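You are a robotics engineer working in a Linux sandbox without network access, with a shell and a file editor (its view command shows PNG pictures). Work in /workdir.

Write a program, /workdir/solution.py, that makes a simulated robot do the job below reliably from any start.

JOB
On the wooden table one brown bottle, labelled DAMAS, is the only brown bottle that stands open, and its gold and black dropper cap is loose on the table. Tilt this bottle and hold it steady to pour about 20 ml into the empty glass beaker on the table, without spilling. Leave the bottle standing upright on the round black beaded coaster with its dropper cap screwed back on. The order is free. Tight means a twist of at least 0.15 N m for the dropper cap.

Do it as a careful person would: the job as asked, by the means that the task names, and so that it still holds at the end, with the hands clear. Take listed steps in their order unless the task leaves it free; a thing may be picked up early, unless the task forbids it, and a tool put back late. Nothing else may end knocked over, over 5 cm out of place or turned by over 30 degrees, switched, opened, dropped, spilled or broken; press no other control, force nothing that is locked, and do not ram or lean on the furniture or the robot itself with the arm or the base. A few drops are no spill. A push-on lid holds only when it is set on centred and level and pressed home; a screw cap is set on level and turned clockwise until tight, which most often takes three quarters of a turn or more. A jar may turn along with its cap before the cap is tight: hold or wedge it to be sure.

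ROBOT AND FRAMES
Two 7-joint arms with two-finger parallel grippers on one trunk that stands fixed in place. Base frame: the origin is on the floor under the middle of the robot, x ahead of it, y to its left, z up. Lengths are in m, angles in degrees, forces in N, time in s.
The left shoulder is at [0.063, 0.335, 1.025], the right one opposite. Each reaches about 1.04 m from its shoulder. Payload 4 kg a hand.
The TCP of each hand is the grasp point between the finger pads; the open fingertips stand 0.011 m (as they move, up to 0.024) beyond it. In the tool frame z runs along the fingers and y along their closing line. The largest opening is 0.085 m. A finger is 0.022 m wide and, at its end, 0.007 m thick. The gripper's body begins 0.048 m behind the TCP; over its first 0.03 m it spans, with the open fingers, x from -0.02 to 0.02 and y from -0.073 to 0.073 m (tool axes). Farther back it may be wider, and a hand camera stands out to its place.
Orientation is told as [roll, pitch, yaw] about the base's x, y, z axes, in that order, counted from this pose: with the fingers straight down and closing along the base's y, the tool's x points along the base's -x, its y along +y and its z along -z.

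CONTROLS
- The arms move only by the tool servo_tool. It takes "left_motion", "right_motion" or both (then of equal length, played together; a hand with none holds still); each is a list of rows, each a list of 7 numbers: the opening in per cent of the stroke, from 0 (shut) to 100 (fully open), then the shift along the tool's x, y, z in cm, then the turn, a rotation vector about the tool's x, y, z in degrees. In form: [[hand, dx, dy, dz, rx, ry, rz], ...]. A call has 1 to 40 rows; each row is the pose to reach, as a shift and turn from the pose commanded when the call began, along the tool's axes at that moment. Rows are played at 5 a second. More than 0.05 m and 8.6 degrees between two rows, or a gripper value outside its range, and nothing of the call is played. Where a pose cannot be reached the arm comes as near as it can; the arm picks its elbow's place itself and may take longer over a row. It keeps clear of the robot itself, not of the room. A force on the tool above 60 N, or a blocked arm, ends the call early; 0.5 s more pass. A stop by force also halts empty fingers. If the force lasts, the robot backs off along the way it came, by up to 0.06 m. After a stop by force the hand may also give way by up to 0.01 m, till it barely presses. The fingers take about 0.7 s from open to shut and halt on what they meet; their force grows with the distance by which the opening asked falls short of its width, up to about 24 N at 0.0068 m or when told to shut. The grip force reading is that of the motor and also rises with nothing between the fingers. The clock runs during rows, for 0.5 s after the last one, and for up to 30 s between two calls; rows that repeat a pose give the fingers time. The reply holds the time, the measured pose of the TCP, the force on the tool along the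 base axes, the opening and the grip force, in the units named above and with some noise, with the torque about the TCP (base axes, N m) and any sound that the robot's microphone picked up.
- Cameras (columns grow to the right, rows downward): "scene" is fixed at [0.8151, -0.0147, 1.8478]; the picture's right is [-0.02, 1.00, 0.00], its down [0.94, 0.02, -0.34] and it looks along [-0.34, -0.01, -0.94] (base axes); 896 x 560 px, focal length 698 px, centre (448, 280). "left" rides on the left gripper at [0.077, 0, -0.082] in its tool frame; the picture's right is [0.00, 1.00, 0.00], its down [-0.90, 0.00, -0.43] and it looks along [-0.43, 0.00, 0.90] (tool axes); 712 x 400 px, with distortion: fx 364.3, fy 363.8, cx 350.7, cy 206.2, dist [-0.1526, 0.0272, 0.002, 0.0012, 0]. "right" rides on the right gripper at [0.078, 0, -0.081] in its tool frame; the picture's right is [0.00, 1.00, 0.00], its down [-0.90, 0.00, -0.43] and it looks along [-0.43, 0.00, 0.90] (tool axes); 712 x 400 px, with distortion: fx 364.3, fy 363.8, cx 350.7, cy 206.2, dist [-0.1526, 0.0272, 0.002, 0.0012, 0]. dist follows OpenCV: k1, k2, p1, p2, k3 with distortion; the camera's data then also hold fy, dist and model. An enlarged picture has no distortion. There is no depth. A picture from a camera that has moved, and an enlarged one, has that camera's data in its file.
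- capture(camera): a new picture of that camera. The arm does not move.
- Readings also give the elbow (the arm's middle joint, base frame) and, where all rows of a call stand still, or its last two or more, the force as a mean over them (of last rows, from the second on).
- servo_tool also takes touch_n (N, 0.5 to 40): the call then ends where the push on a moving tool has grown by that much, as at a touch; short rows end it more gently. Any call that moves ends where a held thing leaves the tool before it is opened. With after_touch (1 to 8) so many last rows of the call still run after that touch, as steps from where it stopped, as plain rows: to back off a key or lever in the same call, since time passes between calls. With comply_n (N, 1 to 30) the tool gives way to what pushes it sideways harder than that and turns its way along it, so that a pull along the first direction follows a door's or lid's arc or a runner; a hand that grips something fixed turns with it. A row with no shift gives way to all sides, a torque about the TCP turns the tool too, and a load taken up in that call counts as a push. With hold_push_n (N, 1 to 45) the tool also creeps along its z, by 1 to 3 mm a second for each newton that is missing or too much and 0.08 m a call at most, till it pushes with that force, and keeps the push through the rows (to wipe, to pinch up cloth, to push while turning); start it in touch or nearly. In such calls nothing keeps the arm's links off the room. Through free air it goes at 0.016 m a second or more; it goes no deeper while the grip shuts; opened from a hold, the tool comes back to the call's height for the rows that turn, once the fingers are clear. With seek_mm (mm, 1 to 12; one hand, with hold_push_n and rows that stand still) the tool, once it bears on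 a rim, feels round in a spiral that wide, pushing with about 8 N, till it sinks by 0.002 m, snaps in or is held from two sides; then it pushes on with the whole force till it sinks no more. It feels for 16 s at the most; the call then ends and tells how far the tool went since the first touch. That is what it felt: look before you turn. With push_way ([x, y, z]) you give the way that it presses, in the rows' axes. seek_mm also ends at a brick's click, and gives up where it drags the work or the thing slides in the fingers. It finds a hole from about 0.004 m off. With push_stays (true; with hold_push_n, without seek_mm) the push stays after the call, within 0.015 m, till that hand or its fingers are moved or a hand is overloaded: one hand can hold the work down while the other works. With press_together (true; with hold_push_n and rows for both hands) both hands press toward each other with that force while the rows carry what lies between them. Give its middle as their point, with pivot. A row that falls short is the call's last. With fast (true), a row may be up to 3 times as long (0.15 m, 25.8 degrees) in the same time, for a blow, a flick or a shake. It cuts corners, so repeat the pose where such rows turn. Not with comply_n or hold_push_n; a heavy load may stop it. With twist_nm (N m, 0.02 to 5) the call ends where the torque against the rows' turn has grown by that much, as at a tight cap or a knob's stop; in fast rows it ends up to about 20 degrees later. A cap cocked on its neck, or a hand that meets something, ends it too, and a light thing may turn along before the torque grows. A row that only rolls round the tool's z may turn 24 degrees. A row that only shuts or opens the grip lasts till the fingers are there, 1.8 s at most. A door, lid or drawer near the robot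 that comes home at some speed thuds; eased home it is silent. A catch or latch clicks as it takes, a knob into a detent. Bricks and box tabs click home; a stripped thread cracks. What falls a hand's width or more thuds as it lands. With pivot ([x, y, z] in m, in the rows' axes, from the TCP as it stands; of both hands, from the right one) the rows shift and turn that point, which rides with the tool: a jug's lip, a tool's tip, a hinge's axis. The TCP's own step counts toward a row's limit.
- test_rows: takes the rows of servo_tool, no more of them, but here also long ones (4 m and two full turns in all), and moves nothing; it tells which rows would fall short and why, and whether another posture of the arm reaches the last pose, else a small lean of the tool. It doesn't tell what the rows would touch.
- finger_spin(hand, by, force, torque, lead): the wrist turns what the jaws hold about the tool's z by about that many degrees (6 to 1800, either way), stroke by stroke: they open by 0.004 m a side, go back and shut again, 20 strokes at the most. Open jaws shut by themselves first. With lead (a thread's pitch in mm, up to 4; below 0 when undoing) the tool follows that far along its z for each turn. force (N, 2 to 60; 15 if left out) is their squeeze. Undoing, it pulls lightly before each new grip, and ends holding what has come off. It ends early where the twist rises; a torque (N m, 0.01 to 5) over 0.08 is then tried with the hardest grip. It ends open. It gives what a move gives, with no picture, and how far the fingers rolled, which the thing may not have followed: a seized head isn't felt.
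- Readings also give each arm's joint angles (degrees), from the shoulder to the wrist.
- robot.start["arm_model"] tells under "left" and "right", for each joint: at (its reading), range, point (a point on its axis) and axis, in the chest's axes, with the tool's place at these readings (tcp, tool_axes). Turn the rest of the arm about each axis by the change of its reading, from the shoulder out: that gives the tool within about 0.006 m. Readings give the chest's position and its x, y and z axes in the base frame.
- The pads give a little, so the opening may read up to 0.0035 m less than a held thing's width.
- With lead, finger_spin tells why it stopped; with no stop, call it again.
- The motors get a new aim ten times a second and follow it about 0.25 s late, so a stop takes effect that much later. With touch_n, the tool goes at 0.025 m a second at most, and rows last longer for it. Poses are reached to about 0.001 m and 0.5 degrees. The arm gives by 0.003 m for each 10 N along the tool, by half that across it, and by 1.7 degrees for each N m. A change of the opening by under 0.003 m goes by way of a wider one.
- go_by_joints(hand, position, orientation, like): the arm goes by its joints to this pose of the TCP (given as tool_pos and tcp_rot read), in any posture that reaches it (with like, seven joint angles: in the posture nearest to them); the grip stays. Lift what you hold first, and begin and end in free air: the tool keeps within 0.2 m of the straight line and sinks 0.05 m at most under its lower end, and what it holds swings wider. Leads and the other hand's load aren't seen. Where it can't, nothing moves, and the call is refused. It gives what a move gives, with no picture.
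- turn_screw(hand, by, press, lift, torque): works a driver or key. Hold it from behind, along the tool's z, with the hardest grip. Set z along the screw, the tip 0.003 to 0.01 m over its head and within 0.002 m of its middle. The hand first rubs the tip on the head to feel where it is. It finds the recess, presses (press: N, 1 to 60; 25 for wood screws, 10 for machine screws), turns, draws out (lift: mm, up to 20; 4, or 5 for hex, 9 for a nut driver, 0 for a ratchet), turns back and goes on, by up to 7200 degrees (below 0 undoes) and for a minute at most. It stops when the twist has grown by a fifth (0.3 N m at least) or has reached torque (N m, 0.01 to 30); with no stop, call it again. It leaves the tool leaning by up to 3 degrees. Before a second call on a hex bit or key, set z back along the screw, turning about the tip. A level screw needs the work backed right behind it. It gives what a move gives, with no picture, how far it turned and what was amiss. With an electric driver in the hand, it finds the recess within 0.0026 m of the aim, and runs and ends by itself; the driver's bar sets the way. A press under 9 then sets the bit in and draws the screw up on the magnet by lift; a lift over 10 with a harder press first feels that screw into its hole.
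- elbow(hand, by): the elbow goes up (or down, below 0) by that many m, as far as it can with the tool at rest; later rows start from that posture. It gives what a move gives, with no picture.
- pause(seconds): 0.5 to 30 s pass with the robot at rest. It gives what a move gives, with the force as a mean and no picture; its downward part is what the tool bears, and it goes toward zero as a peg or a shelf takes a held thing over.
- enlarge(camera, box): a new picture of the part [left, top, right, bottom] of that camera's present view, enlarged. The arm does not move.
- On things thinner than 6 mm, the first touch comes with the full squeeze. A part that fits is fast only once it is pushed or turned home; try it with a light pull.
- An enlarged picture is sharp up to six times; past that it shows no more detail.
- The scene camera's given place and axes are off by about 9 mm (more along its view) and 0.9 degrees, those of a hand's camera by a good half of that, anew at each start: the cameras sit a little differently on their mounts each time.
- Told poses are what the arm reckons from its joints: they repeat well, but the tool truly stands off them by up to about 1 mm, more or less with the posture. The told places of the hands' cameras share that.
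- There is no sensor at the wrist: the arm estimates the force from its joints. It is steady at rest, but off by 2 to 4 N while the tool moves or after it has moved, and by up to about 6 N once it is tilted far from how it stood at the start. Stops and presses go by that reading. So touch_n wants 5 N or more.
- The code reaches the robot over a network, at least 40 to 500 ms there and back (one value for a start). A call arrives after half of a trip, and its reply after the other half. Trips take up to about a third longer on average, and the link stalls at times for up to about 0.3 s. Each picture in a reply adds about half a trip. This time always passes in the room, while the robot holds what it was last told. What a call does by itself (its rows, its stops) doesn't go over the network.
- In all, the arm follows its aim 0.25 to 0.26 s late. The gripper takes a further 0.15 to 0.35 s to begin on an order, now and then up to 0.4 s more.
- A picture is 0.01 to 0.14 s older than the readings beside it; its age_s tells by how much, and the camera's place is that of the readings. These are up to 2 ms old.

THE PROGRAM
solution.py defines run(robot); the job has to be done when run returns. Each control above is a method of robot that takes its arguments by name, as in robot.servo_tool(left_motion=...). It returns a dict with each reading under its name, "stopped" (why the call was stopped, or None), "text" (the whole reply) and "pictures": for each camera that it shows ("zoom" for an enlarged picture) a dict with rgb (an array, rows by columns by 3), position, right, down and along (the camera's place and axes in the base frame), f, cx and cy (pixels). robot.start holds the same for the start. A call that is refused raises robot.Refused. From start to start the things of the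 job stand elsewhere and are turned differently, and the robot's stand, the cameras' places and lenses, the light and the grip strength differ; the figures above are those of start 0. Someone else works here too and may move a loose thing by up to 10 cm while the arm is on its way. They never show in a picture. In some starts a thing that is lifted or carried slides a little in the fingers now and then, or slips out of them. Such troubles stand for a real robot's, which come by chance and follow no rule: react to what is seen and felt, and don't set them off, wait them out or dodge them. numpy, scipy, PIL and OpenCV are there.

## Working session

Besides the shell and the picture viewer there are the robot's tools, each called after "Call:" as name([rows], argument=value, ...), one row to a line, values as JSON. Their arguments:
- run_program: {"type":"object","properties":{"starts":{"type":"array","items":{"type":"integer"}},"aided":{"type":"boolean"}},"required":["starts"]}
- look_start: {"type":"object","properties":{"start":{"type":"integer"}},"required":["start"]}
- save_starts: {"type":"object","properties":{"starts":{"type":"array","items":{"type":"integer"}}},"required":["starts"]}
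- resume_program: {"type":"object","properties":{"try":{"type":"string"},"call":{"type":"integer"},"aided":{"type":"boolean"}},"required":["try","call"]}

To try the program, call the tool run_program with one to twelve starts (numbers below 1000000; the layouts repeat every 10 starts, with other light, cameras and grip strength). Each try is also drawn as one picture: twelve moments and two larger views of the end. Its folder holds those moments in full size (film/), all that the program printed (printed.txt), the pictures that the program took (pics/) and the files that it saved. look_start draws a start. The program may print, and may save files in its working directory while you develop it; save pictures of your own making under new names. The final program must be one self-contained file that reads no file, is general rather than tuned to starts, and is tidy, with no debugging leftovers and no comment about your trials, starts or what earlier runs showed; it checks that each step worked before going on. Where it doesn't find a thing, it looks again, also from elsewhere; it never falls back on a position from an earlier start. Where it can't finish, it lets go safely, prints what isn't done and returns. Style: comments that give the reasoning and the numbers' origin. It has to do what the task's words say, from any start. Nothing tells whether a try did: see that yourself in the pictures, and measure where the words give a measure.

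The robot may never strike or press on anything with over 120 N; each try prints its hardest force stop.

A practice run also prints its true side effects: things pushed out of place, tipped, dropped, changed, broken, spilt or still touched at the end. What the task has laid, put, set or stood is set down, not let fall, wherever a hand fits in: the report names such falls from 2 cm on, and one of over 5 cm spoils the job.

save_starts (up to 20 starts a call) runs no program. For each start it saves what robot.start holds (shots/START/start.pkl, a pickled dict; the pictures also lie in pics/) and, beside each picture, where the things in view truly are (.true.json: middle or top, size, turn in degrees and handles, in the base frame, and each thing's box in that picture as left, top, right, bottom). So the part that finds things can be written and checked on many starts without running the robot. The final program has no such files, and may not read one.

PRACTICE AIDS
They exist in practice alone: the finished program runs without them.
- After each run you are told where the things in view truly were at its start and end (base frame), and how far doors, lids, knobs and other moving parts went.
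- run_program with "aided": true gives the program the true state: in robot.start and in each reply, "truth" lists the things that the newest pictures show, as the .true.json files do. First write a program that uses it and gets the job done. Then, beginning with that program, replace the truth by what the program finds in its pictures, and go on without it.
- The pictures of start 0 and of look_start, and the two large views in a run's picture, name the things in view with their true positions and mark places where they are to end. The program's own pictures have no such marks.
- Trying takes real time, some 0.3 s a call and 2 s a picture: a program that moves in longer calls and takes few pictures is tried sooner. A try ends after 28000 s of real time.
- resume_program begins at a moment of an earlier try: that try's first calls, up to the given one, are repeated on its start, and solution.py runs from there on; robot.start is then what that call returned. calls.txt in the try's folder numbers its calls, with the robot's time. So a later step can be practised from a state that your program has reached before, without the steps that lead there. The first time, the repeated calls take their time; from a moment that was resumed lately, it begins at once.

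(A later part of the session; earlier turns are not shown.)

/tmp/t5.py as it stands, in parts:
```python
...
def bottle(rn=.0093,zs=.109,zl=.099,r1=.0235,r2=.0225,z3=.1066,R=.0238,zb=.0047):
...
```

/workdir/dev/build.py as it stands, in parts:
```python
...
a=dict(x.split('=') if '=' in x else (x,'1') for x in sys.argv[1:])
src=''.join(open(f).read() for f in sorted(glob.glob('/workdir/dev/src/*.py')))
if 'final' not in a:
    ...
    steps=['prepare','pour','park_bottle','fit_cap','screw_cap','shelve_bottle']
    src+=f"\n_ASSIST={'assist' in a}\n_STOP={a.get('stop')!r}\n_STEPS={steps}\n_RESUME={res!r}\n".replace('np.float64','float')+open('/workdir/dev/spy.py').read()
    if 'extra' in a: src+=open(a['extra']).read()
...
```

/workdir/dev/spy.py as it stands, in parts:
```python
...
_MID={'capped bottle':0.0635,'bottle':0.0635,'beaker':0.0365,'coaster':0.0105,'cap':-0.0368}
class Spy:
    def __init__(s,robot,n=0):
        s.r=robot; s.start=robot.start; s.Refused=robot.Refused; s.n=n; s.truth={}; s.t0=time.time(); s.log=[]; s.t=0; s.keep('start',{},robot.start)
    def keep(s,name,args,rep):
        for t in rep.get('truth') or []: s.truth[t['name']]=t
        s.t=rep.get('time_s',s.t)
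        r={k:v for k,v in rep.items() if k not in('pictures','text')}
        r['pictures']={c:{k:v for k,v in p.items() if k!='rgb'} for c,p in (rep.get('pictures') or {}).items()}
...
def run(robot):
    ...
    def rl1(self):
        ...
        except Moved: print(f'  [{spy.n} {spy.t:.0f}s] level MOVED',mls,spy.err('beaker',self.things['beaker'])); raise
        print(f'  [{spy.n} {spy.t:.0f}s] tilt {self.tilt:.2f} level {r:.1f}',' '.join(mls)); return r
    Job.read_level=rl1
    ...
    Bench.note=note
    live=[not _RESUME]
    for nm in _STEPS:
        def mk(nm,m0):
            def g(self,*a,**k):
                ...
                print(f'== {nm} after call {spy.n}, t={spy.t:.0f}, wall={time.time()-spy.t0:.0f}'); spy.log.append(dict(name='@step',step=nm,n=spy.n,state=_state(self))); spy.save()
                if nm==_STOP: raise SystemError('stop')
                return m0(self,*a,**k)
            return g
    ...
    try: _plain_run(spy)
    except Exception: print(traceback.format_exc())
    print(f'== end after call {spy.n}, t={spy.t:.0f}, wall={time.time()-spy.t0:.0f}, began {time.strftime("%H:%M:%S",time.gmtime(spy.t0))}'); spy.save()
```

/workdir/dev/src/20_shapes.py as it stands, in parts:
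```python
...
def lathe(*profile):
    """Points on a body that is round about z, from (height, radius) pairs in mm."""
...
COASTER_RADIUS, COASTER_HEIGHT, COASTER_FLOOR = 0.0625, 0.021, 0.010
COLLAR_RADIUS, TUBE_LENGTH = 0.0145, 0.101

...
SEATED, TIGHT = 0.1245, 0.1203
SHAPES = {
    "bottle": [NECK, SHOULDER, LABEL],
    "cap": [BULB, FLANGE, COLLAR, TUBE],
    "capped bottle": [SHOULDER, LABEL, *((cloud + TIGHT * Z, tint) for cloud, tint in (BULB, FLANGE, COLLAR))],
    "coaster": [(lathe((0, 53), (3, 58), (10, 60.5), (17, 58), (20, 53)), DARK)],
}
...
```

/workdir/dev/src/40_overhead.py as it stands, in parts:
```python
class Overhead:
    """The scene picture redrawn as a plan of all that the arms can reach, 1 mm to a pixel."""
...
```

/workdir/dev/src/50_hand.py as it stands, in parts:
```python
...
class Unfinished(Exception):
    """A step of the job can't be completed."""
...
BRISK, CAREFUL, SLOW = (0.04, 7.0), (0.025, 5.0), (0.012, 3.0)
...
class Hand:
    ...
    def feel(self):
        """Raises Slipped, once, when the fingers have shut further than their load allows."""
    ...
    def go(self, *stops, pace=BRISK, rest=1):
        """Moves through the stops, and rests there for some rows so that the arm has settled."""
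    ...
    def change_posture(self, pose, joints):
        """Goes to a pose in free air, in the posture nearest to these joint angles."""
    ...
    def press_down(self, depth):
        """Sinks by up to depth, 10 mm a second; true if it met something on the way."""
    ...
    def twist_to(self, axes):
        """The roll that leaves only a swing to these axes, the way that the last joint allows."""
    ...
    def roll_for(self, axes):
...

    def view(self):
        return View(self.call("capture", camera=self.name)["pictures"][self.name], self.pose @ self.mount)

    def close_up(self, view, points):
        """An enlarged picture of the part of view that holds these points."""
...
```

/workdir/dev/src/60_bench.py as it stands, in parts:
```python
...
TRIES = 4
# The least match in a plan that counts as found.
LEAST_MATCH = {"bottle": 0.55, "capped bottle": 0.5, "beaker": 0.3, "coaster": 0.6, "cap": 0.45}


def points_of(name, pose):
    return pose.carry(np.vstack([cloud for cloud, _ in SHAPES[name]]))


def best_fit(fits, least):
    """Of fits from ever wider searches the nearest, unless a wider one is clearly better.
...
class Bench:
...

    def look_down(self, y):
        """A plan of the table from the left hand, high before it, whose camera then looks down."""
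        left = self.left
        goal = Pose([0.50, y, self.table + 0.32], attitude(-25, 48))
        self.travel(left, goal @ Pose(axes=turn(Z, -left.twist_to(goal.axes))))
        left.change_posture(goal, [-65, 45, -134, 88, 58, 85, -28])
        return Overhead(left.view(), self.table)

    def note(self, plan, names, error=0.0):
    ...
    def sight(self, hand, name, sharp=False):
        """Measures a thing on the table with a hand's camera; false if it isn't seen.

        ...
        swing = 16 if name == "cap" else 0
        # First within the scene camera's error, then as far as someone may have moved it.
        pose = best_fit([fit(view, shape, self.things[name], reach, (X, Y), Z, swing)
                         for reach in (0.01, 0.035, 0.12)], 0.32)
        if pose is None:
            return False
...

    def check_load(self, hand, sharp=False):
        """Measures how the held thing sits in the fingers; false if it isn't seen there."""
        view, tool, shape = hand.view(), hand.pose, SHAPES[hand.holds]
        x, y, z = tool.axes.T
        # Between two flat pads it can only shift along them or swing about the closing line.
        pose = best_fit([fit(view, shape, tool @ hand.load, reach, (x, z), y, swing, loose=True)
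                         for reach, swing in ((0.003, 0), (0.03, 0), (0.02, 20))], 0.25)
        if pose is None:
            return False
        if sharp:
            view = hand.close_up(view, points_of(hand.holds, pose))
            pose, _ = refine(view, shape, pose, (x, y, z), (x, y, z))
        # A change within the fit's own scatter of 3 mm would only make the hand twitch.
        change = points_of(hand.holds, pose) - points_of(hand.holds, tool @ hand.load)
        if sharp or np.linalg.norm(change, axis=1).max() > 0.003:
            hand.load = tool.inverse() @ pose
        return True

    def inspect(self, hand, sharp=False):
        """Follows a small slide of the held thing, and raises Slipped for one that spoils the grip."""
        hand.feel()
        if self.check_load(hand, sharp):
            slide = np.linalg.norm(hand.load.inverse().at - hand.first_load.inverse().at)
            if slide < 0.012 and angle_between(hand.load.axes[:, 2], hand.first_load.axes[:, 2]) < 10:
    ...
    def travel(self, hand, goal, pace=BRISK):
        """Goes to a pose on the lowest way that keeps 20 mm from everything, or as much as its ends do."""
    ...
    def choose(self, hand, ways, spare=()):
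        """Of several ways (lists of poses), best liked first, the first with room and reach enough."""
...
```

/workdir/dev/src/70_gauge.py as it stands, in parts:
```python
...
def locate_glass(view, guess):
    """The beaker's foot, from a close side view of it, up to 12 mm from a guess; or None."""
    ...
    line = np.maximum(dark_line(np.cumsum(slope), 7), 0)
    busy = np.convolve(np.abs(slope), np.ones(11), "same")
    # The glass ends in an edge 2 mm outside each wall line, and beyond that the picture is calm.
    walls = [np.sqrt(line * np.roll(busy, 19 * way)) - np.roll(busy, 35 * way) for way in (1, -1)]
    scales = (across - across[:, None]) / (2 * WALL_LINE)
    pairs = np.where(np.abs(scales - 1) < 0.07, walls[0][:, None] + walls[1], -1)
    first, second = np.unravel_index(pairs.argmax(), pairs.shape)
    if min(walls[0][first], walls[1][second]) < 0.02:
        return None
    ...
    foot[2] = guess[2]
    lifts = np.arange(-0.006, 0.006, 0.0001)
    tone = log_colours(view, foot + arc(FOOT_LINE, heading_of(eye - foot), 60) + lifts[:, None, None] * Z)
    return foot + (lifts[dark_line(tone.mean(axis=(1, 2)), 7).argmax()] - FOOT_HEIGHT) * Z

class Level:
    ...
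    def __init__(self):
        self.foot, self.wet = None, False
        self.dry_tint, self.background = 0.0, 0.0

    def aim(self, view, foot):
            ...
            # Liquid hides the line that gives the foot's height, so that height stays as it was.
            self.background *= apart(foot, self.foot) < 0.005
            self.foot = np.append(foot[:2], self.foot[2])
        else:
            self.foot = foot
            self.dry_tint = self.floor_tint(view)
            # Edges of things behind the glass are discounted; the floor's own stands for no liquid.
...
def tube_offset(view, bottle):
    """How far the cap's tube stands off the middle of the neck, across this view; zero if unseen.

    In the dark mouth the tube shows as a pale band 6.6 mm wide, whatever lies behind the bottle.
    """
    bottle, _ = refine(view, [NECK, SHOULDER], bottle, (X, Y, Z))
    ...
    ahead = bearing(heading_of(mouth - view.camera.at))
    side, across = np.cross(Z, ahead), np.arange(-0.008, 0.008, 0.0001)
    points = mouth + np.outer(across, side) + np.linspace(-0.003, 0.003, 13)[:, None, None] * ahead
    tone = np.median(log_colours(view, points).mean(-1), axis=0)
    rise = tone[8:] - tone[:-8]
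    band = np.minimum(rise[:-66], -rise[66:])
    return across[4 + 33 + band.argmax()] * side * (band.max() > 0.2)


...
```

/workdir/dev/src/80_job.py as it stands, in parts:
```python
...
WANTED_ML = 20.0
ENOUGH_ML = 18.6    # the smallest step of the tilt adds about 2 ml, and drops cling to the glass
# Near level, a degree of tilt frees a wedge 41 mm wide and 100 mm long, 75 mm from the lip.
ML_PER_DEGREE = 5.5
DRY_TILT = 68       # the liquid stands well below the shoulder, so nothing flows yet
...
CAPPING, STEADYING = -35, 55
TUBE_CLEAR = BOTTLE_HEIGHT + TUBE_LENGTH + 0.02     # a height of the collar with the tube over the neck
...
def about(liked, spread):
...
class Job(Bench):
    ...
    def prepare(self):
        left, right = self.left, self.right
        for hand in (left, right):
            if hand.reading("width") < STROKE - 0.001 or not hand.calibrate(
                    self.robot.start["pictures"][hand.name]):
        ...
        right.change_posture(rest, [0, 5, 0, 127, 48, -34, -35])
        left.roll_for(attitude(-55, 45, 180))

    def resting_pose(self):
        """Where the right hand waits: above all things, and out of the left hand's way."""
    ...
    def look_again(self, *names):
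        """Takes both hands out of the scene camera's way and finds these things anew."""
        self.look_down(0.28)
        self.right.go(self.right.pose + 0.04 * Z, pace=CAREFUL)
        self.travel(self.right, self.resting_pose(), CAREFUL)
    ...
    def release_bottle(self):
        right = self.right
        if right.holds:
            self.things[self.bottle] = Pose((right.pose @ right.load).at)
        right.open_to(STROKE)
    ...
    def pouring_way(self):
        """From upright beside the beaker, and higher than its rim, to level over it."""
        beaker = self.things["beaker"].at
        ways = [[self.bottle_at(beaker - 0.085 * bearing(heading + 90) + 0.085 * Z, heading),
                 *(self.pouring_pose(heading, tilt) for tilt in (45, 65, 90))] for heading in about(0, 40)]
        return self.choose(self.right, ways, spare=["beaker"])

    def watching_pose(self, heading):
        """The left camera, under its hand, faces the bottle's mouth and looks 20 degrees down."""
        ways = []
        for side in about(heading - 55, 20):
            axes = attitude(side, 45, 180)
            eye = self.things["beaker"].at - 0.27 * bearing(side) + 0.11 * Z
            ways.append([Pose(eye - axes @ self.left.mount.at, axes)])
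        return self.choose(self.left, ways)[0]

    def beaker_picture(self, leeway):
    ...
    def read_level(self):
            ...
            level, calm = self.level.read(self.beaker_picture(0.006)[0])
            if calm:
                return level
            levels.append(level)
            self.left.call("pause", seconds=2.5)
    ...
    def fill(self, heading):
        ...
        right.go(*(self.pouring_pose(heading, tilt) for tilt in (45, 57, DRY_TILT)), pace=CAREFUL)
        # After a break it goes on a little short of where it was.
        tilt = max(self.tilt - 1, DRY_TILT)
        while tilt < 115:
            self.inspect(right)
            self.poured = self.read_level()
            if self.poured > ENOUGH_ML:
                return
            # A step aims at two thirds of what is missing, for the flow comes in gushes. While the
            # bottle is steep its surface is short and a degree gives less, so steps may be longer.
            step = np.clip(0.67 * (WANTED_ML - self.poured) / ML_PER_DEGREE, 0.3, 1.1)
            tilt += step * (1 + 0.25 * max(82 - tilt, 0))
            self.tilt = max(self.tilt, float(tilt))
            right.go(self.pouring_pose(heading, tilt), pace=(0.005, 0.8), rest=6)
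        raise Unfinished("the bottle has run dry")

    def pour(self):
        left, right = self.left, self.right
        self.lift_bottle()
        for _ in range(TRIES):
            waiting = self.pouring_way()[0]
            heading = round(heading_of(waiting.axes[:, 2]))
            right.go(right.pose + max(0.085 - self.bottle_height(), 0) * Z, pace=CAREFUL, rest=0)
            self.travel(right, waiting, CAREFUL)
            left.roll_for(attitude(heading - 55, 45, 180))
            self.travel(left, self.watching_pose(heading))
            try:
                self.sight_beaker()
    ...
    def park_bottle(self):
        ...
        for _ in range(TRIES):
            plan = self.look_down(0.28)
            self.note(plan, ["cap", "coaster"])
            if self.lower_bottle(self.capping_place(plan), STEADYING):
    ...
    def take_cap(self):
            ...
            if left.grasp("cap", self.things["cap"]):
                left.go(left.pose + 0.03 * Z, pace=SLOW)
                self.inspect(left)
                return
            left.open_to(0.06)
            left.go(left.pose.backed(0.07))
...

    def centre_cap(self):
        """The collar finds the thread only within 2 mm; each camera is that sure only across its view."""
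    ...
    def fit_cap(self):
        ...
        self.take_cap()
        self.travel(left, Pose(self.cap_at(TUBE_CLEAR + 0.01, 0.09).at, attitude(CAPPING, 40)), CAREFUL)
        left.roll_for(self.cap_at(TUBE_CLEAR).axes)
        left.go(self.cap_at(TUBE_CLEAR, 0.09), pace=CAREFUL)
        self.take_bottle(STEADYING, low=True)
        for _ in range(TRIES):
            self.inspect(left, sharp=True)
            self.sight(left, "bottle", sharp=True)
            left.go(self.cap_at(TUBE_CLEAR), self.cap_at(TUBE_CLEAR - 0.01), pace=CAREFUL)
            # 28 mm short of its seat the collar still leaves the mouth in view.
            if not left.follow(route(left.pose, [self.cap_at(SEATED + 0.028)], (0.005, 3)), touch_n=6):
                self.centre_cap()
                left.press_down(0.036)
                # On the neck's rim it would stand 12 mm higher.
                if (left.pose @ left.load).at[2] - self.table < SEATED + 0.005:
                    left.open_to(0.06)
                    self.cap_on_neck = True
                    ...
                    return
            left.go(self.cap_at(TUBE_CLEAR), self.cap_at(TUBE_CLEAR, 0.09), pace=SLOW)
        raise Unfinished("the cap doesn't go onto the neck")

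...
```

View /tmp/w/a.png

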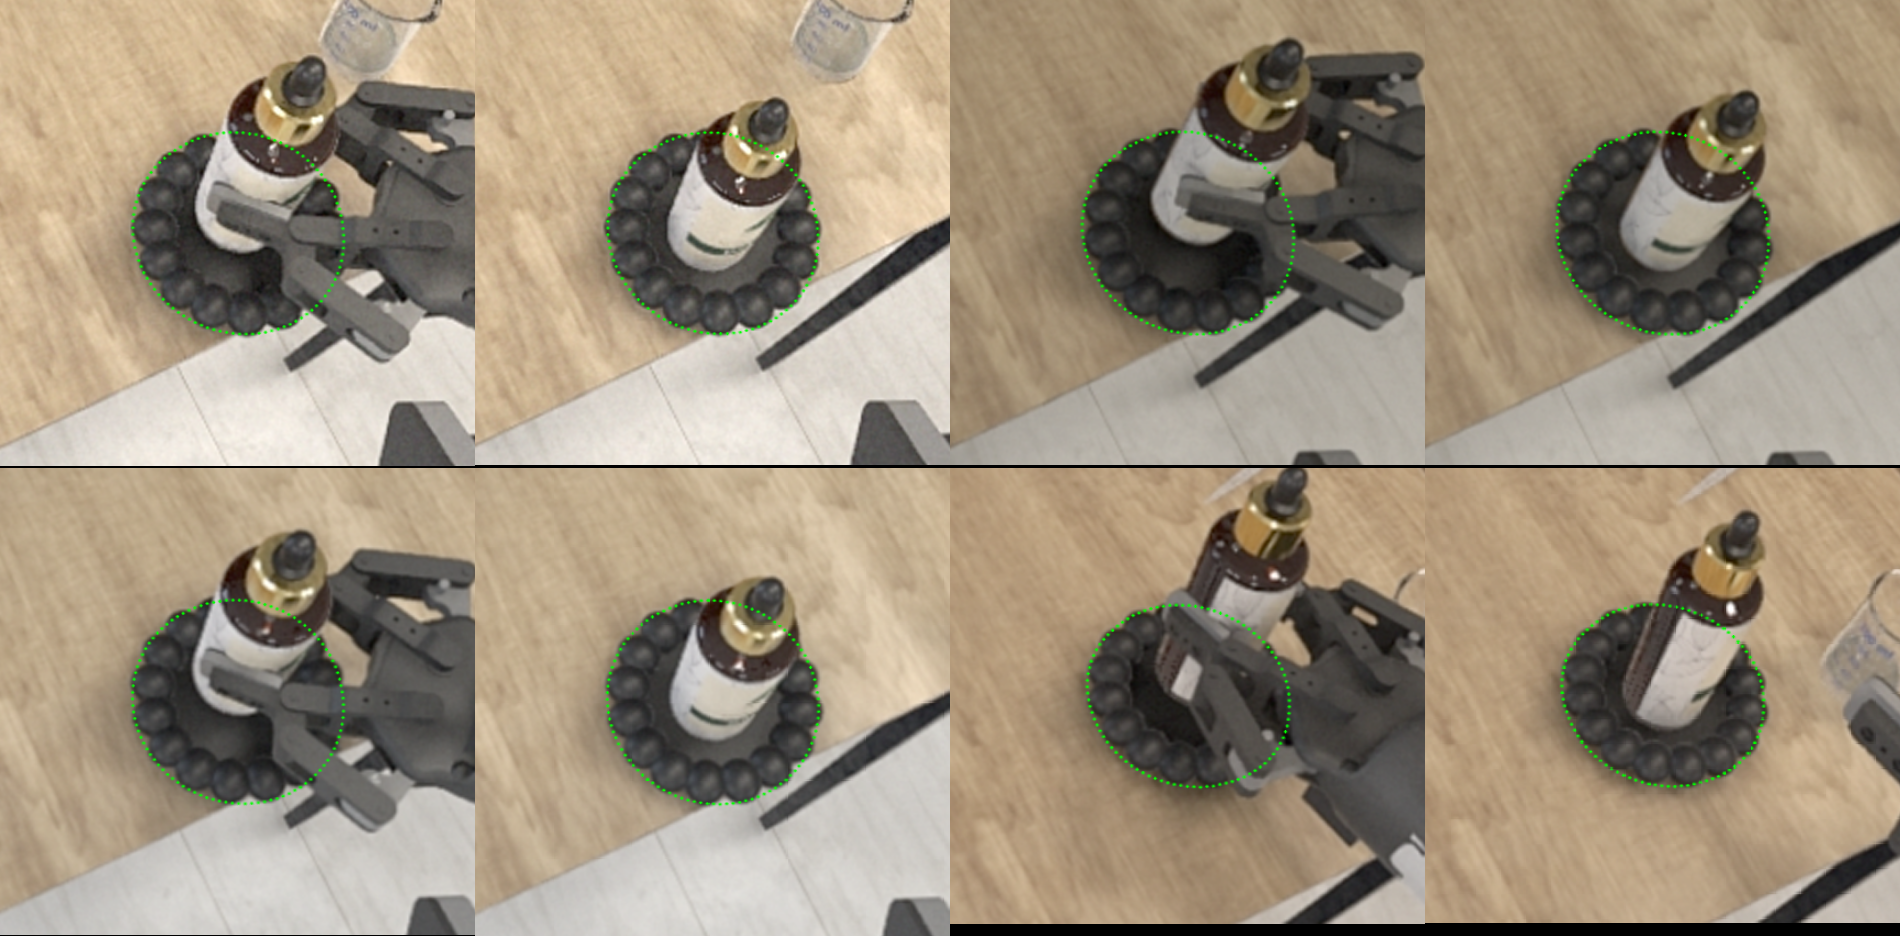

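```bash
cd /workdir; cp -r dev/src dev/src_v3; cat > /tmp/w/ed1.py <<'EOF'
import sys; sys.path.insert(0,'/workdir/dev')
from sub import sub
sub('70_gauge.py',
('''    busy = np.convolve(np.abs(slope), np.ones(11), "same")
    # The glass ends in an edge 2 mm outside each wall line, and beyond that the picture is calm.
    walls = [np.sqrt(line * np.roll(busy, 19 * way)) - np.roll(busy, 35 * way) for way in (1, -1)]
''','''    edge, unrest = (np.convolve(np.abs(slope), np.ones(span), "same") for span in (11, 31))
    # The glass ends in an edge 2 mm outside each wall line, and beyond that the picture is calm.
    # The edge counts by itself too, since drops or a reflection may hide the line.
    walls = [np.sqrt((line + 0.1) * np.roll(edge, 19 * way)) - np.roll(unrest, 43 * way) for way in (1, -1)]
'''),
('walls[1][second]) < 0.02:','walls[1][second]) < 0.05:'),
('''        self.foot, self.wet = None, False
''','''        self.foot, self.eye, self.wet = None, None, False
'''),
('''            self.background *= apart(foot, self.foot) < 0.005
''','''            self.background *= max(apart(foot, self.foot), apart(view.camera.at, self.eye)) < 0.005
'''),
('''            self.foot = foot
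''','''            self.foot, self.eye = foot, view.camera.at
'''),
('''across this view; zero if unseen.

    In the dark mouth the tube shows as a pale band 6.6 mm wide, whatever lies behind the bottle.
''','''across this view.

    In the dark mouth, 13 mm wide, the tube shows as a pale band of half that width, whatever lies
    behind the bottle.
'''),
('''np.arange(-0.008, 0.008, 0.0001)
    points = mouth''','''np.arange(-0.006, 0.006, 0.0001)
    points = mouth'''),
('''    rise = tone[8:] - tone[:-8]
    band = np.minimum(rise[:-66], -rise[66:])
    return across[4 + 33 + band.argmax()] * side * (band.max() > 0.2)
''','''    tone = np.minimum(tone, np.percentile(tone, 70))    # no glint may outshine the tube
    offsets = across[np.abs(across) < 0.004]
    bands = np.abs(across - offsets[:, None]) < TUBE_RADIUS
    match = (bands - bands.mean(axis=1, keepdims=True)) @ tone / bands.std(axis=1)
    return offsets[match.argmax()] * side
'''))
sub('20_shapes.py',('COLLAR_RADIUS, TUBE_LENGTH = 0.0145, 0.101','COLLAR_RADIUS, TUBE_RADIUS, TUBE_LENGTH = 0.0145, 0.0033, 0.101'))
sub('50_hand.py',
('''    def view(self):
''','''    def looking_from(self, eye, axes):
        """The pose with these axes that has the camera at eye."""
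        return Pose(eye - axes @ self.mount.at, axes)

    def view(self):
'''))
sub('60_bench.py',
('''def points_of(name, pose):''','''# Two postures of the left arm: its hand's axes and the joint angles from which the moves that
# follow stay inside the joints' ranges. The camera is on top in the first, underneath in the second.
LOOKOUT = (attitude(-25, 48), [-65, 45, -134, 88, 58, 85, -28])
WATCH = (attitude(-55, 45, 180), [7, -8, 13, 89, -20, 63, -124])


def points_of(name, pose):'''),
('''"coaster": 0.6, "cap": 0.45}

''','''"coaster": 0.6, "cap": 0.45}
'''),
('''    def look_down(self, y):
        """A plan of the table from the left hand, high before it, whose camera then looks down."""
        left = self.left
        goal = Pose([0.50, y, self.table + 0.32], attitude(-25, 48))
        self.travel(left, goal @ Pose(axes=turn(Z, -left.twist_to(goal.axes))))
        left.change_posture(goal, [-65, 45, -134, 88, 58, 85, -28])
        return Overhead(left.view(), self.table)
''','''    def raise_left(self, posture, y=0.28):
        """Takes the left hand high before the table, where its arm is free to change its posture."""
        left, (axes, joints) = self.left, posture
        goal = Pose([0.50, y, self.table + 0.32], axes)
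        self.travel(left, goal @ Pose(axes=turn(Z, -left.twist_to(axes))))
        left.change_posture(goal, joints)

    def look_down(self, y=0.28):
        """A plan of the table from the left hand's camera."""
        self.raise_left(LOOKOUT, y)
        return Overhead(self.left.view(), self.table)
'''),
('''        # First within the scene camera's error, then as far as someone may have moved it.
        pose = best_fit([fit(view, shape, self.things[name], reach, (X, Y), Z, swing)
                         for reach in (0.01, 0.035, 0.12)], 0.32)
''','''        least = 0.25 if name == "coaster" else 0.32     # its beads leave the outline ragged
        # First within the scene camera's error, then as far as someone may have moved it.
        pose = best_fit([fit(view, shape, self.things[name], reach, (X, Y), Z, swing)
                         for reach in (0.01, 0.035, 0.12)], least)
'''),
('''    def check_load(self, hand, sharp=False):
        """Measures how the held thing sits in the fingers; false if it isn't seen there."""
        view, tool, shape = hand.view(), hand.pose, SHAPES[hand.holds]
        x, y, z = tool.axes.T
        # Between two flat pads it can only shift along them or swing about the closing line.
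        pose = best_fit([fit(view, shape, tool @ hand.load, reach, (x, z), y, swing, loose=True)
                         for reach, swing in ((0.003, 0), (0.03, 0), (0.02, 20))], 0.25)
        if pose is None:
            return False
        if sharp:
            view = hand.close_up(view, points_of(hand.holds, pose))
            pose, _ = refine(view, shape, pose, (x, y, z), (x, y, z))
        # A change within the fit's own scatter of 3 mm would only make the hand twitch.
        change = points_of(hand.holds, pose) - points_of(hand.holds, tool @ hand.load)
        if sharp or np.linalg.norm(change, axis=1).max() > 0.003:
            hand.load = tool.inverse() @ pose
        return True

    def inspect(self, hand, sharp=False):
        """Follows a small slide of the held thing, and raises Slipped for one that spoils the grip."""
        hand.feel()
        if self.check_load(hand, sharp):
''','''    def check_load(self, hand):
        """Measures with the right camera how a held thing sits in the fingers; false if unseen."""
        view, tool, shape = self.right.view(), hand.pose, SHAPES[hand.holds]
        x, y, z = tool.axes.T
        own = hand is self.right
        # Between two flat pads it can only shift along them or swing about the closing line.
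        pose = best_fit([fit(view, shape, tool @ hand.load, reach, (x, z), y, swing, loose=own)
                         for reach, swing in ((0.003, 0), (0.03, 0), (0.02, 20))], 0.25)
        if pose is None:
            return False
        if not own:
            view = self.right.close_up(view, points_of(hand.holds, pose))
            pose, _ = refine(view, shape, pose, (x, z), [y])
        # A change within the fit's own scatter of 3 mm would only make the hand twitch.
        change = points_of(hand.holds, pose) - points_of(hand.holds, tool @ hand.load)
        if not own or np.linalg.norm(change, axis=1).max() > 0.003:
            hand.load = tool.inverse() @ pose
        return True

    def inspect(self, hand):
        """Follows a small slide of the held thing, and raises Slipped for one that spoils the grip."""
        hand.feel()
        if self.check_load(hand):
'''))
sub('80_job.py',
('ENOUGH_ML = 18.6    # the smallest step of the tilt adds about 2 ml, and drops cling to the glass',
 'ENOUGH_ML = 18.9    # the smallest move that the joints make adds about 2 ml'),
('''        left.roll_for(attitude(-55, 45, 180))

''','''
'''),
('''        left, right = self.left, self.right
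        for hand in (left, right):
''','''        right = self.right
        for hand in (self.left, right):
'''),
('''        self.look_down(0.28)
        self.right.go(''','''        self.raise_left(LOOKOUT)
        self.right.go('''),
('''    def watching_pose(self, heading):
        """The left camera, under its hand, faces the bottle's mouth and looks 20 degrees down."""
        ways = []
        for side in about(heading - 55, 20):
            axes = attitude(side, 45, 180)
            eye = self.things["beaker"].at - 0.27 * bearing(side) + 0.11 * Z
            ways.append([Pose(eye - axes @ self.left.mount.at, axes)])
        return self.choose(self.left, ways)[0]
''','''    def watching_pose(self, liked):
        """The left camera, under its hand, looks 20 degrees down at the beaker."""
        eye = self.things["beaker"].at + 0.11 * Z
        return self.choose(self.left, [[self.left.looking_from(eye - 0.27 * bearing(side), attitude(side, 45, 180))]
                                       for side in about(liked, 20)])[0]
'''),
('''        beaker = self.things["beaker"]
        view = self.left.close_up(self.watch, beaker.carry(lathe((-2, 30), (30, 30))))
        foot = locate_glass(view, beaker.at)
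        if foot is None or apart(foot, beaker.at) > leeway:
            raise Moved
        return view, foot
''','''        beaker = self.things["beaker"]
        # Falling drops may spoil one picture.
        for _ in range(2):
            view = self.left.close_up(self.watch, beaker.carry(lathe((-2, 30), (30, 30))))
            foot = locate_glass(view, beaker.at)
            if foot is not None and apart(foot, beaker.at) < leeway:
                return view, foot
        raise Moved
'''),
('''            if calm:
                return level
''','''            if calm or level < WANTED_ML / 4:
                return level
'''),
('''        # After a break it goes on a little short of where it was.
        tilt = max(self.tilt - 1, DRY_TILT)
        while tilt < 115:
            self.inspect(right)
            self.poured = self.read_level()
            if self.poured > ENOUGH_ML:
                return
            # A step aims at two thirds of what is missing, for the flow comes in gushes. While the
            # bottle is steep its surface is short and a degree gives less, so steps may be longer.
            step = np.clip(0.67 * (WANTED_ML - self.poured) / ML_PER_DEGREE, 0.3, 1.1)
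            tilt += step * (1 + 0.25 * max(82 - tilt, 0))
            self.tilt = max(self.tilt, float(tilt))
            right.go(self.pouring_pose(heading, tilt), pace=(0.005, 0.8), rest=6)
        raise Unfinished("the bottle has run dry")
''','''        for _ in range(60):
            self.inspect(right)
            self.poured = self.read_level()
            if self.poured > ENOUGH_ML:
                return
            # The joints stick and then catch up, so a step starts from the measured tilt and aims
            # at little more than half of what is missing. While the bottle is steep its surface is
            # short and a degree gives less, so steps may be longer.
            tilt = angle_between((right.pose @ right.load).axes[:, 2], Z)
            step = np.clip(0.6 * (WANTED_ML - self.poured) / ML_PER_DEGREE, 0.2, 1.1)
            self.tilt = max(self.tilt, float(tilt))
            if tilt > 115:
                break
            # After a break it goes on a little short of where it was.
            tilt = max(tilt + step * (1 + 0.25 * max(82 - tilt, 0)), self.tilt - 1.5)
            right.go(self.pouring_pose(heading, tilt), pace=(0.005, 0.8), rest=6)
        raise Unfinished("the bottle has run dry")
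'''),
('''        self.lift_bottle()
        for _ in range(TRIES):
            waiting = self.pouring_way()[0]
''','''        # The left camera faces the bottle's mouth; each new attempt gives it another background.
        for side in (-55, -45, -62, -38):
            self.raise_left(WATCH)
            self.lift_bottle()
            waiting = self.pouring_way()[0]
'''),
('''            left.roll_for(attitude(heading - 55, 45, 180))
            self.travel(left, self.watching_pose(heading))
''','''            self.travel(left, self.watching_pose(heading + side))
'''),
('''            plan = self.look_down(0.28)
''','''            plan = self.look_down()
'''),
('''                left.go(left.pose + 0.03 * Z, pace=SLOW)
                self.inspect(left)
                return
''','''                left.go(left.pose + 0.03 * Z, pace=SLOW)
                return
'''),
('''        self.travel(left, Pose(self.cap_at(TUBE_CLEAR + 0.01, 0.09).at, attitude(CAPPING, 40)), CAREFUL)
        left.roll_for(self.cap_at(TUBE_CLEAR).axes)
        left.go(self.cap_at(TUBE_CLEAR, 0.09), pace=CAREFUL)
        self.take_bottle(STEADYING, low=True)
        for _ in range(TRIES):
            self.inspect(left, sharp=True)
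            self.sight(left, "bottle", sharp=True)
''','''        self.raise_left(LOOKOUT)
        left.roll_for(self.cap_at(TUBE_CLEAR).axes)
        for _ in range(TRIES):
            self.measure_cap()
            # From farther back the left camera has the bottle in view.
            left.go(self.cap_at(TUBE_CLEAR, 0.09), pace=CAREFUL)
            self.take_bottle(STEADYING, low=True)
            self.sight(left, "bottle", sharp=True)
'''),
('''                self.centre_cap()
                left.press_down(0.036)
                # On the neck's rim it would stand 12 mm higher.
                if (left.pose @ left.load).at[2] - self.table < SEATED + 0.005:
''','''                self.centre_cap()
                # On the neck's rim it would stand 12 mm higher.
                if left.press_down(0.036) and (left.pose @ left.load).at[2] - self.table < SEATED + 0.005:
'''),
('''            left.go(self.cap_at(TUBE_CLEAR), self.cap_at(TUBE_CLEAR, 0.09), pace=SLOW)
        raise''','''            left.go(self.cap_at(TUBE_CLEAR + 0.02), pace=SLOW)
            self.release_bottle()
        raise'''),
('''    def centre_cap(self):''','''    def measure_cap(self):
        """Hangs the cap over the bottle, where the right camera sees it from the side.

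        The left camera looks along the pads, and can hardly tell how it sits between them.
        """
        left, right = self.left, self.right
        left.go(self.cap_at(TUBE_CLEAR + 0.02), pace=CAREFUL)
        # Looking 37 degrees down it has the table behind the pale tube.
        eye = self.things["bottle"].at + 0.38 * Z - 0.2 * bearing(STEADYING)
        self.travel(right, right.looking_from(eye, attitude(STEADYING, 12)))
        self.inspect(left)

    def centre_cap(self):'''),
('''                self.look_down(0.28)
            self.lower_bottle''','''                self.raise_left(LOOKOUT)
            self.lower_bottle'''),
)
sub('/workdir/dev/spy.py',
("class Spy:\n","_OUT=open('spy.txt','w'); _print=print\ndef print(*a):\n    _print(*a,file=_OUT,flush=True); t=' '.join(map(str,a))\n    if t[:2] not in('  ','==') or 'MOVED' in t or 'SOUND' in t or 'left the tool' in t or t.startswith('== end'): _print(t[:400] if 'Traceback' not in t else t)\nclass Spy:\n"),
("        s.t=rep.get('time_s',s.t)\n","        s.t=rep.get('time_s',s.t)\n"),
("    live=[not _RESUME]\n","    live=[not _RESUME]\n"),
("                if nm==_STOP: raise SystemError('stop')\n","                if nm==_STOP: raise SystemExit\n                if nm in _SKIP: return\n"),
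("    except Exception: print(traceback.format_exc())\n","    except Exception: print(traceback.format_exc())\n    except SystemExit: pass\n"),
("print(f'  [{spy.n} {spy.t:.0f}s] tilt {self.tilt:.2f} level","print(f'  [{spy.n} {spy.t:.0f}s] tilt {angle_between((self.right.pose@self.right.load).axes[:,2],Z):.2f} level"))
sub('/workdir/dev/build.py',("_STOP={a.get('stop')!r}","_SKIP={a.get('skip','').split(',')}\\n_STOP={a.get('stop')!r}"))
EOF
python3 /tmp/w/ed1.py && python3 dev/build.py skip=pour stop=shelve_bottle && sed -n '/def fit_cap/,/def screw_cap/p' dev/src/80_job.py
```

```text
1489 lines
    def fit_cap(self):
        left = self.left
        if self.cap_on_neck:
            return
        self.take_cap()
        self.raise_left(LOOKOUT)
        left.roll_for(self.cap_at(TUBE_CLEAR).axes)
        for _ in range(TRIES):
            self.measure_cap()
            # From farther back the left camera has the bottle in view.
            left.go(self.cap_at(TUBE_CLEAR, 0.09), pace=CAREFUL)
            self.take_bottle(STEADYING, low=True)
            self.sight(left, "bottle", sharp=True)
            left.go(self.cap_at(TUBE_CLEAR), self.cap_at(TUBE_CLEAR - 0.01), pace=CAREFUL)
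            # 28 mm short of its seat the collar still leaves the mouth in view.
            if not left.follow(route(left.pose, [self.cap_at(SEATED + 0.028)], (0.005, 3)), touch_n=6):
                self.centre_cap()
                # On the neck's rim it would stand 12 mm higher.
                if left.press_down(0.036) and (left.pose @ left.load).at[2] - self.table < SEATED + 0.005:
                    left.open_to(0.06)
                    self.cap_on_neck = True
                    del self.things["cap"]
                    return
            left.go(self.cap_at(TUBE_CLEAR + 0.02), pace=SLOW)
            self.release_bottle()
        raise Unfinished("the cap doesn't go onto the neck")

    def screw_cap(self):
```

Call:
run_program(starts=[24,28,34,35,36,37,38,39,40,41,42,43], aided=true)

```text
start 24: the program ran to its end; ended at 230 s after 91 calls; force stops 0; side effects: essence damas is still touched; picture: runs/015_start24/film.png
truly, at the start (base frame, m): dropper bottle middle [0.676, 0.074, 1.003], turned -27.0 degrees; glass beaker middle [0.86, -0.05, 0.977], turned -90.0 degrees; beaded black coaster middle [0.683, -0.062, 0.951], turned -72.0 degrees; dropper cap middle [0.727, 0.16, 0.955], turned -90.0 degrees
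truly, at the end (base frame, m): dropper bottle middle [0.653, 0.305, 1.004], turned -12.0 degrees; glass beaker middle [0.86, -0.05, 0.977], turned -90.0 degrees; beaded black coaster middle [0.683, -0.062, 0.951], turned -72.0 degrees; dropper cap middle [0.653, 0.305, 1.025], turned 44.0 degrees; long plastic pipette middle [0.825, 0.346, 0.947], turned -177.0 degrees; short plastic pipette middle [0.85, 0.281, 0.945], turned 178.0 degrees; small glass funnel middle [0.906, 0.216, 0.985], turned -90.0 degrees; long glass funnel middle [0.975, 0.213, 1.045], turned -90.0 degrees
Trying again, as the bottle has slipped in the right hand.
== end after call 91, t=230, wall=530, began 20:28:06

start 28: the program ran to its end; ended at 202 s after 94 calls; force stops 0; side effects: essence damas is still touched; picture: runs/015_start28/film.png
truly, at the start (base frame, m): dropper bottle middle [0.82, 0.05, 1.003], turned -90.0 degrees; glass beaker middle [0.716, -0.202, 0.977], turned -65.0 degrees; beaded black coaster middle [0.66, -0.061, 0.951], turned 70.0 degrees
truly, at the end (base frame, m): dropper bottle middle [0.639, 0.249, 1.004], turned -60.0 degrees; glass beaker middle [0.716, -0.202, 0.977], turned -65.0 degrees; beaded black coaster middle [0.66, -0.061, 0.951], turned 70.0 degrees; dropper cap middle [0.639, 0.249, 1.025], turned 57.0 degrees; long plastic pipette middle [0.825, 0.296, 0.947], turned -177.0 degrees; short plastic pipette middle [0.85, 0.231, 0.945], turned 178.0 degrees; small glass funnel middle [0.906, 0.166, 0.985], turned -90.0 degrees; long glass funnel middle [0.975, 0.163, 1.045], turned -90.0 degrees
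== end after call 94, t=202, wall=479, began 20:28:02

start 34: the program ran to its end; ended at 183 s after 73 calls; force stops 0; side effects: essence damas is still touched; picture: runs/015_start34/film.png
truly, at the start (base frame, m): dropper bottle middle [0.676, 0.074, 1.003], turned -27.0 degrees; glass beaker middle [0.86, -0.05, 0.977], turned -90.0 degrees; beaded black coaster middle [0.683, -0.062, 0.951], turned -72.0 degrees
truly, at the end (base frame, m): dropper bottle middle [0.651, 0.3, 1.004], turned -13.0 degrees; glass beaker middle [0.86, -0.05, 0.977], turned -90.0 degrees; beaded black coaster middle [0.683, -0.062, 0.951], turned -72.0 degrees; dropper cap middle [0.651, 0.3, 1.025], turned 55.0 degrees; long plastic pipette middle [0.825, 0.346, 0.947], turned -177.0 degrees; short plastic pipette middle [0.85, 0.281, 0.945], turned 178.0 degrees; small glass funnel middle [0.906, 0.216, 0.985], turned -90.0 degrees; long glass funnel middle [0.975, 0.213, 1.045], turned -90.0 degrees
== end after call 73, t=183, wall=413, began 20:27:04

start 35: the program ran to its end; ended at 48 s after 24 calls; force stops 0; side effects: none; picture: runs/015_start35/film.png
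truly, at the start (base frame, m): dropper bottle middle [0.638, 0.15, 1.003], turned -19.0 degrees; glass beaker middle [0.647, -0.253, 0.977], turned -175.0 degrees; beaded black coaster middle [0.682, -0.127, 0.951], turned -90.0 degrees; dropper cap middle [0.677, 0.06, 0.955], turned -90.0 degrees
truly, at the end (base frame, m): dropper bottle middle [0.628, 0.152, 1.003], turned -28.0 degrees; glass beaker middle [0.647, -0.253, 0.977], turned -175.0 degrees; beaded black coaster middle [0.682, -0.127, 0.951], turned -90.0 degrees; dropper cap middle [0.677, 0.06, 0.955], turned -90.0 degrees; short plastic pipette middle [0.8, 0.181, 0.945], turned 178.0 degrees; long plastic pipette middle [0.775, 0.246, 0.947], turned -177.0 degrees; small glass funnel middle [0.856, 0.116, 0.985], turned -90.0 degrees; long glass funnel middle [0.925, 0.113, 1.045], turned -90.0 degrees; small glass funnel middle [0.925, -0.139, 0.985], turned -90.0 degrees
Trying again, as the bottle has slipped in the right hand.
Not done: standing the bottle down, setting the cap on, screwing it tight, standing the bottle on the coaster. The reason: the right hand can't get to [0.643 0.149 1.085] (None).
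== end after call 24, t=48, wall=93, began 20:26:15

start 36: the program ran to its end; ended at 229 s after 97 calls; force stops 0; side effects: essence damas is still touched; picture: runs/015_start36/film.png
truly, at the start (base frame, m): dropper bottle middle [0.634, 0.081, 1.003], turned -47.0 degrees; glass beaker middle [0.81, -0.05, 0.977], turned -90.0 degrees; beaded black coaster middle [0.602, -0.064, 0.951], turned 2.0 degrees; dropper cap middle [0.677, 0.16, 0.955], turned -90.0 degrees
truly, at the end (base frame, m): dropper bottle middle [0.6, 0.281, 1.004], turned -73.0 degrees; glass beaker middle [0.81, -0.05, 0.977], turned -90.0 degrees; beaded black coaster middle [0.602, -0.064, 0.951], turned 2.0 degrees; dropper cap middle [0.599, 0.281, 1.025], turned 33.0 degrees; short plastic pipette middle [0.8, 0.281, 0.945], turned 178.0 degrees; long plastic pipette middle [0.775, 0.346, 0.947], turned -177.0 degrees; small glass funnel middle [0.856, 0.216, 0.985], turned -90.0 degrees; long glass funnel middle [0.925, 0.213, 1.045], turned -90.0 degrees
   stop 20 stopped in row 13 (right hand): the held thing left the tool; the commanded pose is now the measured one 
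Trying again, as the bottle has slipped in the right hand.
== end after call 97, t=228, wall=519, began 20:28:05

start 37: the program ran to its end; ended at 203 s after 94 calls; force stops 0; side effects: essence damas is still touched; picture: runs/015_start37/film.png
truly, at the start (base frame, m): dropper bottle middle [0.82, 0.05, 1.003], turned -90.0 degrees; glass beaker middle [0.86, -0.1, 0.977], turned -90.0 degrees; beaded black coaster middle [0.678, -0.088, 0.951], turned 8.0 degrees; dropper cap middle [0.727, 0.11, 0.955], turned -90.0 degrees
truly, at the end (base frame, m): dropper bottle middle [0.64, 0.25, 1.003], turned -64.0 degrees; glass beaker middle [0.86, -0.1, 0.977], turned -90.0 degrees; beaded black coaster middle [0.678, -0.088, 0.951], turned 8.0 degrees; dropper cap middle [0.64, 0.25, 1.024], turned 34.0 degrees; long plastic pipette middle [0.825, 0.296, 0.947], turned -177.0 degrees; short plastic pipette middle [0.85, 0.231, 0.945], turned 178.0 degrees; small glass funnel middle [0.906, 0.166, 0.985], turned -90.0 degrees; long glass funnel middle [0.975, 0.163, 1.045], turned -90.0 degrees
== end after call 94, t=203, wall=478, began 20:28:05

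start 38: the program ran to its end; ended at 202 s after 73 calls; force stops 0; side effects: essence damas is still touched; picture: runs/015_start38/film.png
truly, at the start (base frame, m): dropper bottle middle [0.82, 0.05, 1.003], turned -90.0 degrees; glass beaker middle [0.716, -0.202, 0.977], turned -65.0 degrees; beaded black coaster middle [0.66, -0.061, 0.951], turned 70.0 degrees; dropper cap middle [0.727, 0.11, 0.955], turned -90.0 degrees
truly, at the end (base frame, m): dropper bottle middle [0.642, 0.25, 1.004], turned -64.0 degrees; glass beaker middle [0.716, -0.202, 0.977], turned -65.0 degrees; beaded black coaster middle [0.66, -0.061, 0.951], turned 70.0 degrees; dropper cap middle [0.642, 0.25, 1.025], turned 55.0 degrees; long plastic pipette middle [0.825, 0.296, 0.947], turned -177.0 degrees; short plastic pipette middle [0.85, 0.231, 0.945], turned 178.0 degrees; small glass funnel middle [0.906, 0.166, 0.985], turned -90.0 degrees; long glass funnel middle [0.975, 0.163, 1.045], turned -90.0 degrees
== end after call 73, t=202, wall=441, began 20:27:05

start 39: the program ran to its end; ended at 198 s after 73 calls; force stops 0; side effects: essence damas is still touched; picture: runs/015_start39/film.png
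truly, at the start (base frame, m): dropper bottle middle [0.688, 0.051, 1.003], turned -159.0 degrees; glass beaker middle [0.86, -0.1, 0.977], turned -90.0 degrees; beaded black coaster middle [0.673, -0.1, 0.951], turned 6.0 degrees; dropper cap middle [0.727, 0.11, 0.955], turned -90.0 degrees
truly, at the end (base frame, m): dropper bottle middle [0.65, 0.25, 1.004], turned -177.0 degrees; glass beaker middle [0.86, -0.1, 0.977], turned -90.0 degrees; beaded black coaster middle [0.673, -0.1, 0.951], turned 6.0 degrees; dropper cap middle [0.65, 0.25, 1.025], turned 68.0 degrees; long plastic pipette middle [0.825, 0.296, 0.947], turned -177.0 degrees; short plastic pipette middle [0.85, 0.231, 0.945], turned 178.0 degrees; small glass funnel middle [0.906, 0.166, 0.985], turned -90.0 degrees; long glass funnel middle [0.975, 0.163, 1.045], turned -90.0 degrees
== end after call 73, t=197, wall=421, began 20:26:15

start 40: the program ran to its end; ended at 182 s after 70 calls; force stops 0; side effects: essence damas is still touched; picture: runs/015_start40/film.png
truly, at the start (base frame, m): dropper bottle middle [0.77, 0.05, 1.003], turned -90.0 degrees; glass beaker middle [0.679, -0.158, 0.977], turned -172.0 degrees; beaded black coaster middle [0.601, -0.026, 0.951], turned 81.0 degrees; dropper cap middle [0.677, 0.11, 0.955], turned -90.0 degrees
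truly, at the end (base frame, m): dropper bottle middle [0.59, 0.27, 1.004], turned -64.0 degrees; glass beaker middle [0.679, -0.158, 0.977], turned -172.0 degrees; beaded black coaster middle [0.601, -0.026, 0.951], turned 81.0 degrees; dropper cap middle [0.59, 0.27, 1.025], turned 55.0 degrees; long plastic pipette middle [0.775, 0.296, 0.947], turned -177.0 degrees; short plastic pipette middle [0.8, 0.231, 0.945], turned 178.0 degrees; small glass funnel middle [0.856, 0.166, 0.985], turned -90.0 degrees; long glass funnel middle [0.925, 0.163, 1.045], turned -90.0 degrees
== end after call 70, t=182, wall=404, began 20:26:15

start 41: the program ran to its end; ended at 238 s after 119 calls; force stops 0; side effects: essence damas is still touched; picture: runs/015_start41/film.png
truly, at the start (base frame, m): dropper bottle middle [0.667, 0.172, 1.003], turned -86.0 degrees; glass beaker middle [0.81, -0.1, 0.977], turned -90.0 degrees; beaded black coaster middle [0.602, -0.055, 0.951], turned 91.0 degrees; dropper cap middle [0.677, 0.11, 0.955], turned -90.0 degrees
truly, at the end (base frame, m): dropper bottle middle [0.598, 0.249, 1.004], turned -57.0 degrees; glass beaker middle [0.81, -0.1, 0.977], turned -90.0 degrees; beaded black coaster middle [0.602, -0.055, 0.951], turned 91.0 degrees; dropper cap middle [0.598, 0.249, 1.025], turned 34.0 degrees; long plastic pipette middle [0.775, 0.296, 0.947], turned -177.0 degrees; short plastic pipette middle [0.8, 0.231, 0.945], turned 178.0 degrees; small glass funnel middle [0.856, 0.166, 0.985], turned -90.0 degrees; long glass funnel middle [0.925, 0.163, 1.045], turned -90.0 degrees
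Trying again, as the bottle has slipped in the right hand.
== end after call 119, t=238, wall=587, began 20:27:06

start 42: the program ran to its end; ended at 172 s after 73 calls; force stops 0; side effects: essence damas is still touched; picture: runs/015_start42/film.png
truly, at the start (base frame, m): dropper bottle middle [0.77, 0.1, 1.003], turned -90.0 degrees; glass beaker middle [0.81, -0.05, 0.977], turned -90.0 degrees; beaded black coaster middle [0.602, -0.007, 0.951], turned 6.0 degrees; dropper cap middle [0.677, 0.16, 0.955], turned -90.0 degrees
truly, at the end (base frame, m): dropper bottle middle [0.6, 0.28, 1.004], turned -64.0 degrees; glass beaker middle [0.81, -0.05, 0.977], turned -90.0 degrees; beaded black coaster middle [0.602, -0.007, 0.951], turned 6.0 degrees; dropper cap middle [0.6, 0.28, 1.025], turned 57.0 degrees; short plastic pipette middle [0.8, 0.281, 0.945], turned 178.0 degrees; long plastic pipette middle [0.775, 0.346, 0.947], turned -177.0 degrees; small glass funnel middle [0.856, 0.216, 0.985], turned -90.0 degrees; long glass funnel middle [0.925, 0.213, 1.045], turned -90.0 degrees
== end after call 73, t=172, wall=399, began 20:27:03

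start 43: the program ran to its end; ended at 172 s after 79 calls; force stops 0; side effects: essence damas is still touched; picture: runs/015_start43/film.png
truly, at the start (base frame, m): dropper bottle middle [0.77, 0.05, 1.003], turned -90.0 degrees; glass beaker middle [0.81, -0.1, 0.977], turned -90.0 degrees; beaded black coaster middle [0.633, -0.05, 0.951], turned 84.0 degrees; dropper cap middle [0.677, 0.11, 0.955], turned -90.0 degrees
truly, at the end (base frame, m): dropper bottle middle [0.599, 0.247, 1.004], turned -63.0 degrees; glass beaker middle [0.81, -0.1, 0.977], turned -90.0 degrees; beaded black coaster middle [0.633, -0.05, 0.951], turned 84.0 degrees; dropper cap middle [0.598, 0.247, 1.025], turned 55.0 degrees; short plastic pipette middle [0.8, 0.231, 0.945], turned 178.0 degrees; long plastic pipette middle [0.775, 0.296, 0.947], turned -177.0 degrees; small glass funnel middle [0.856, 0.166, 0.985], turned -90.0 degrees; long glass funnel middle [0.925, 0.163, 1.045], turned -90.0 degrees
== end after call 79, t=172, wall=398, began 20:26:16
```

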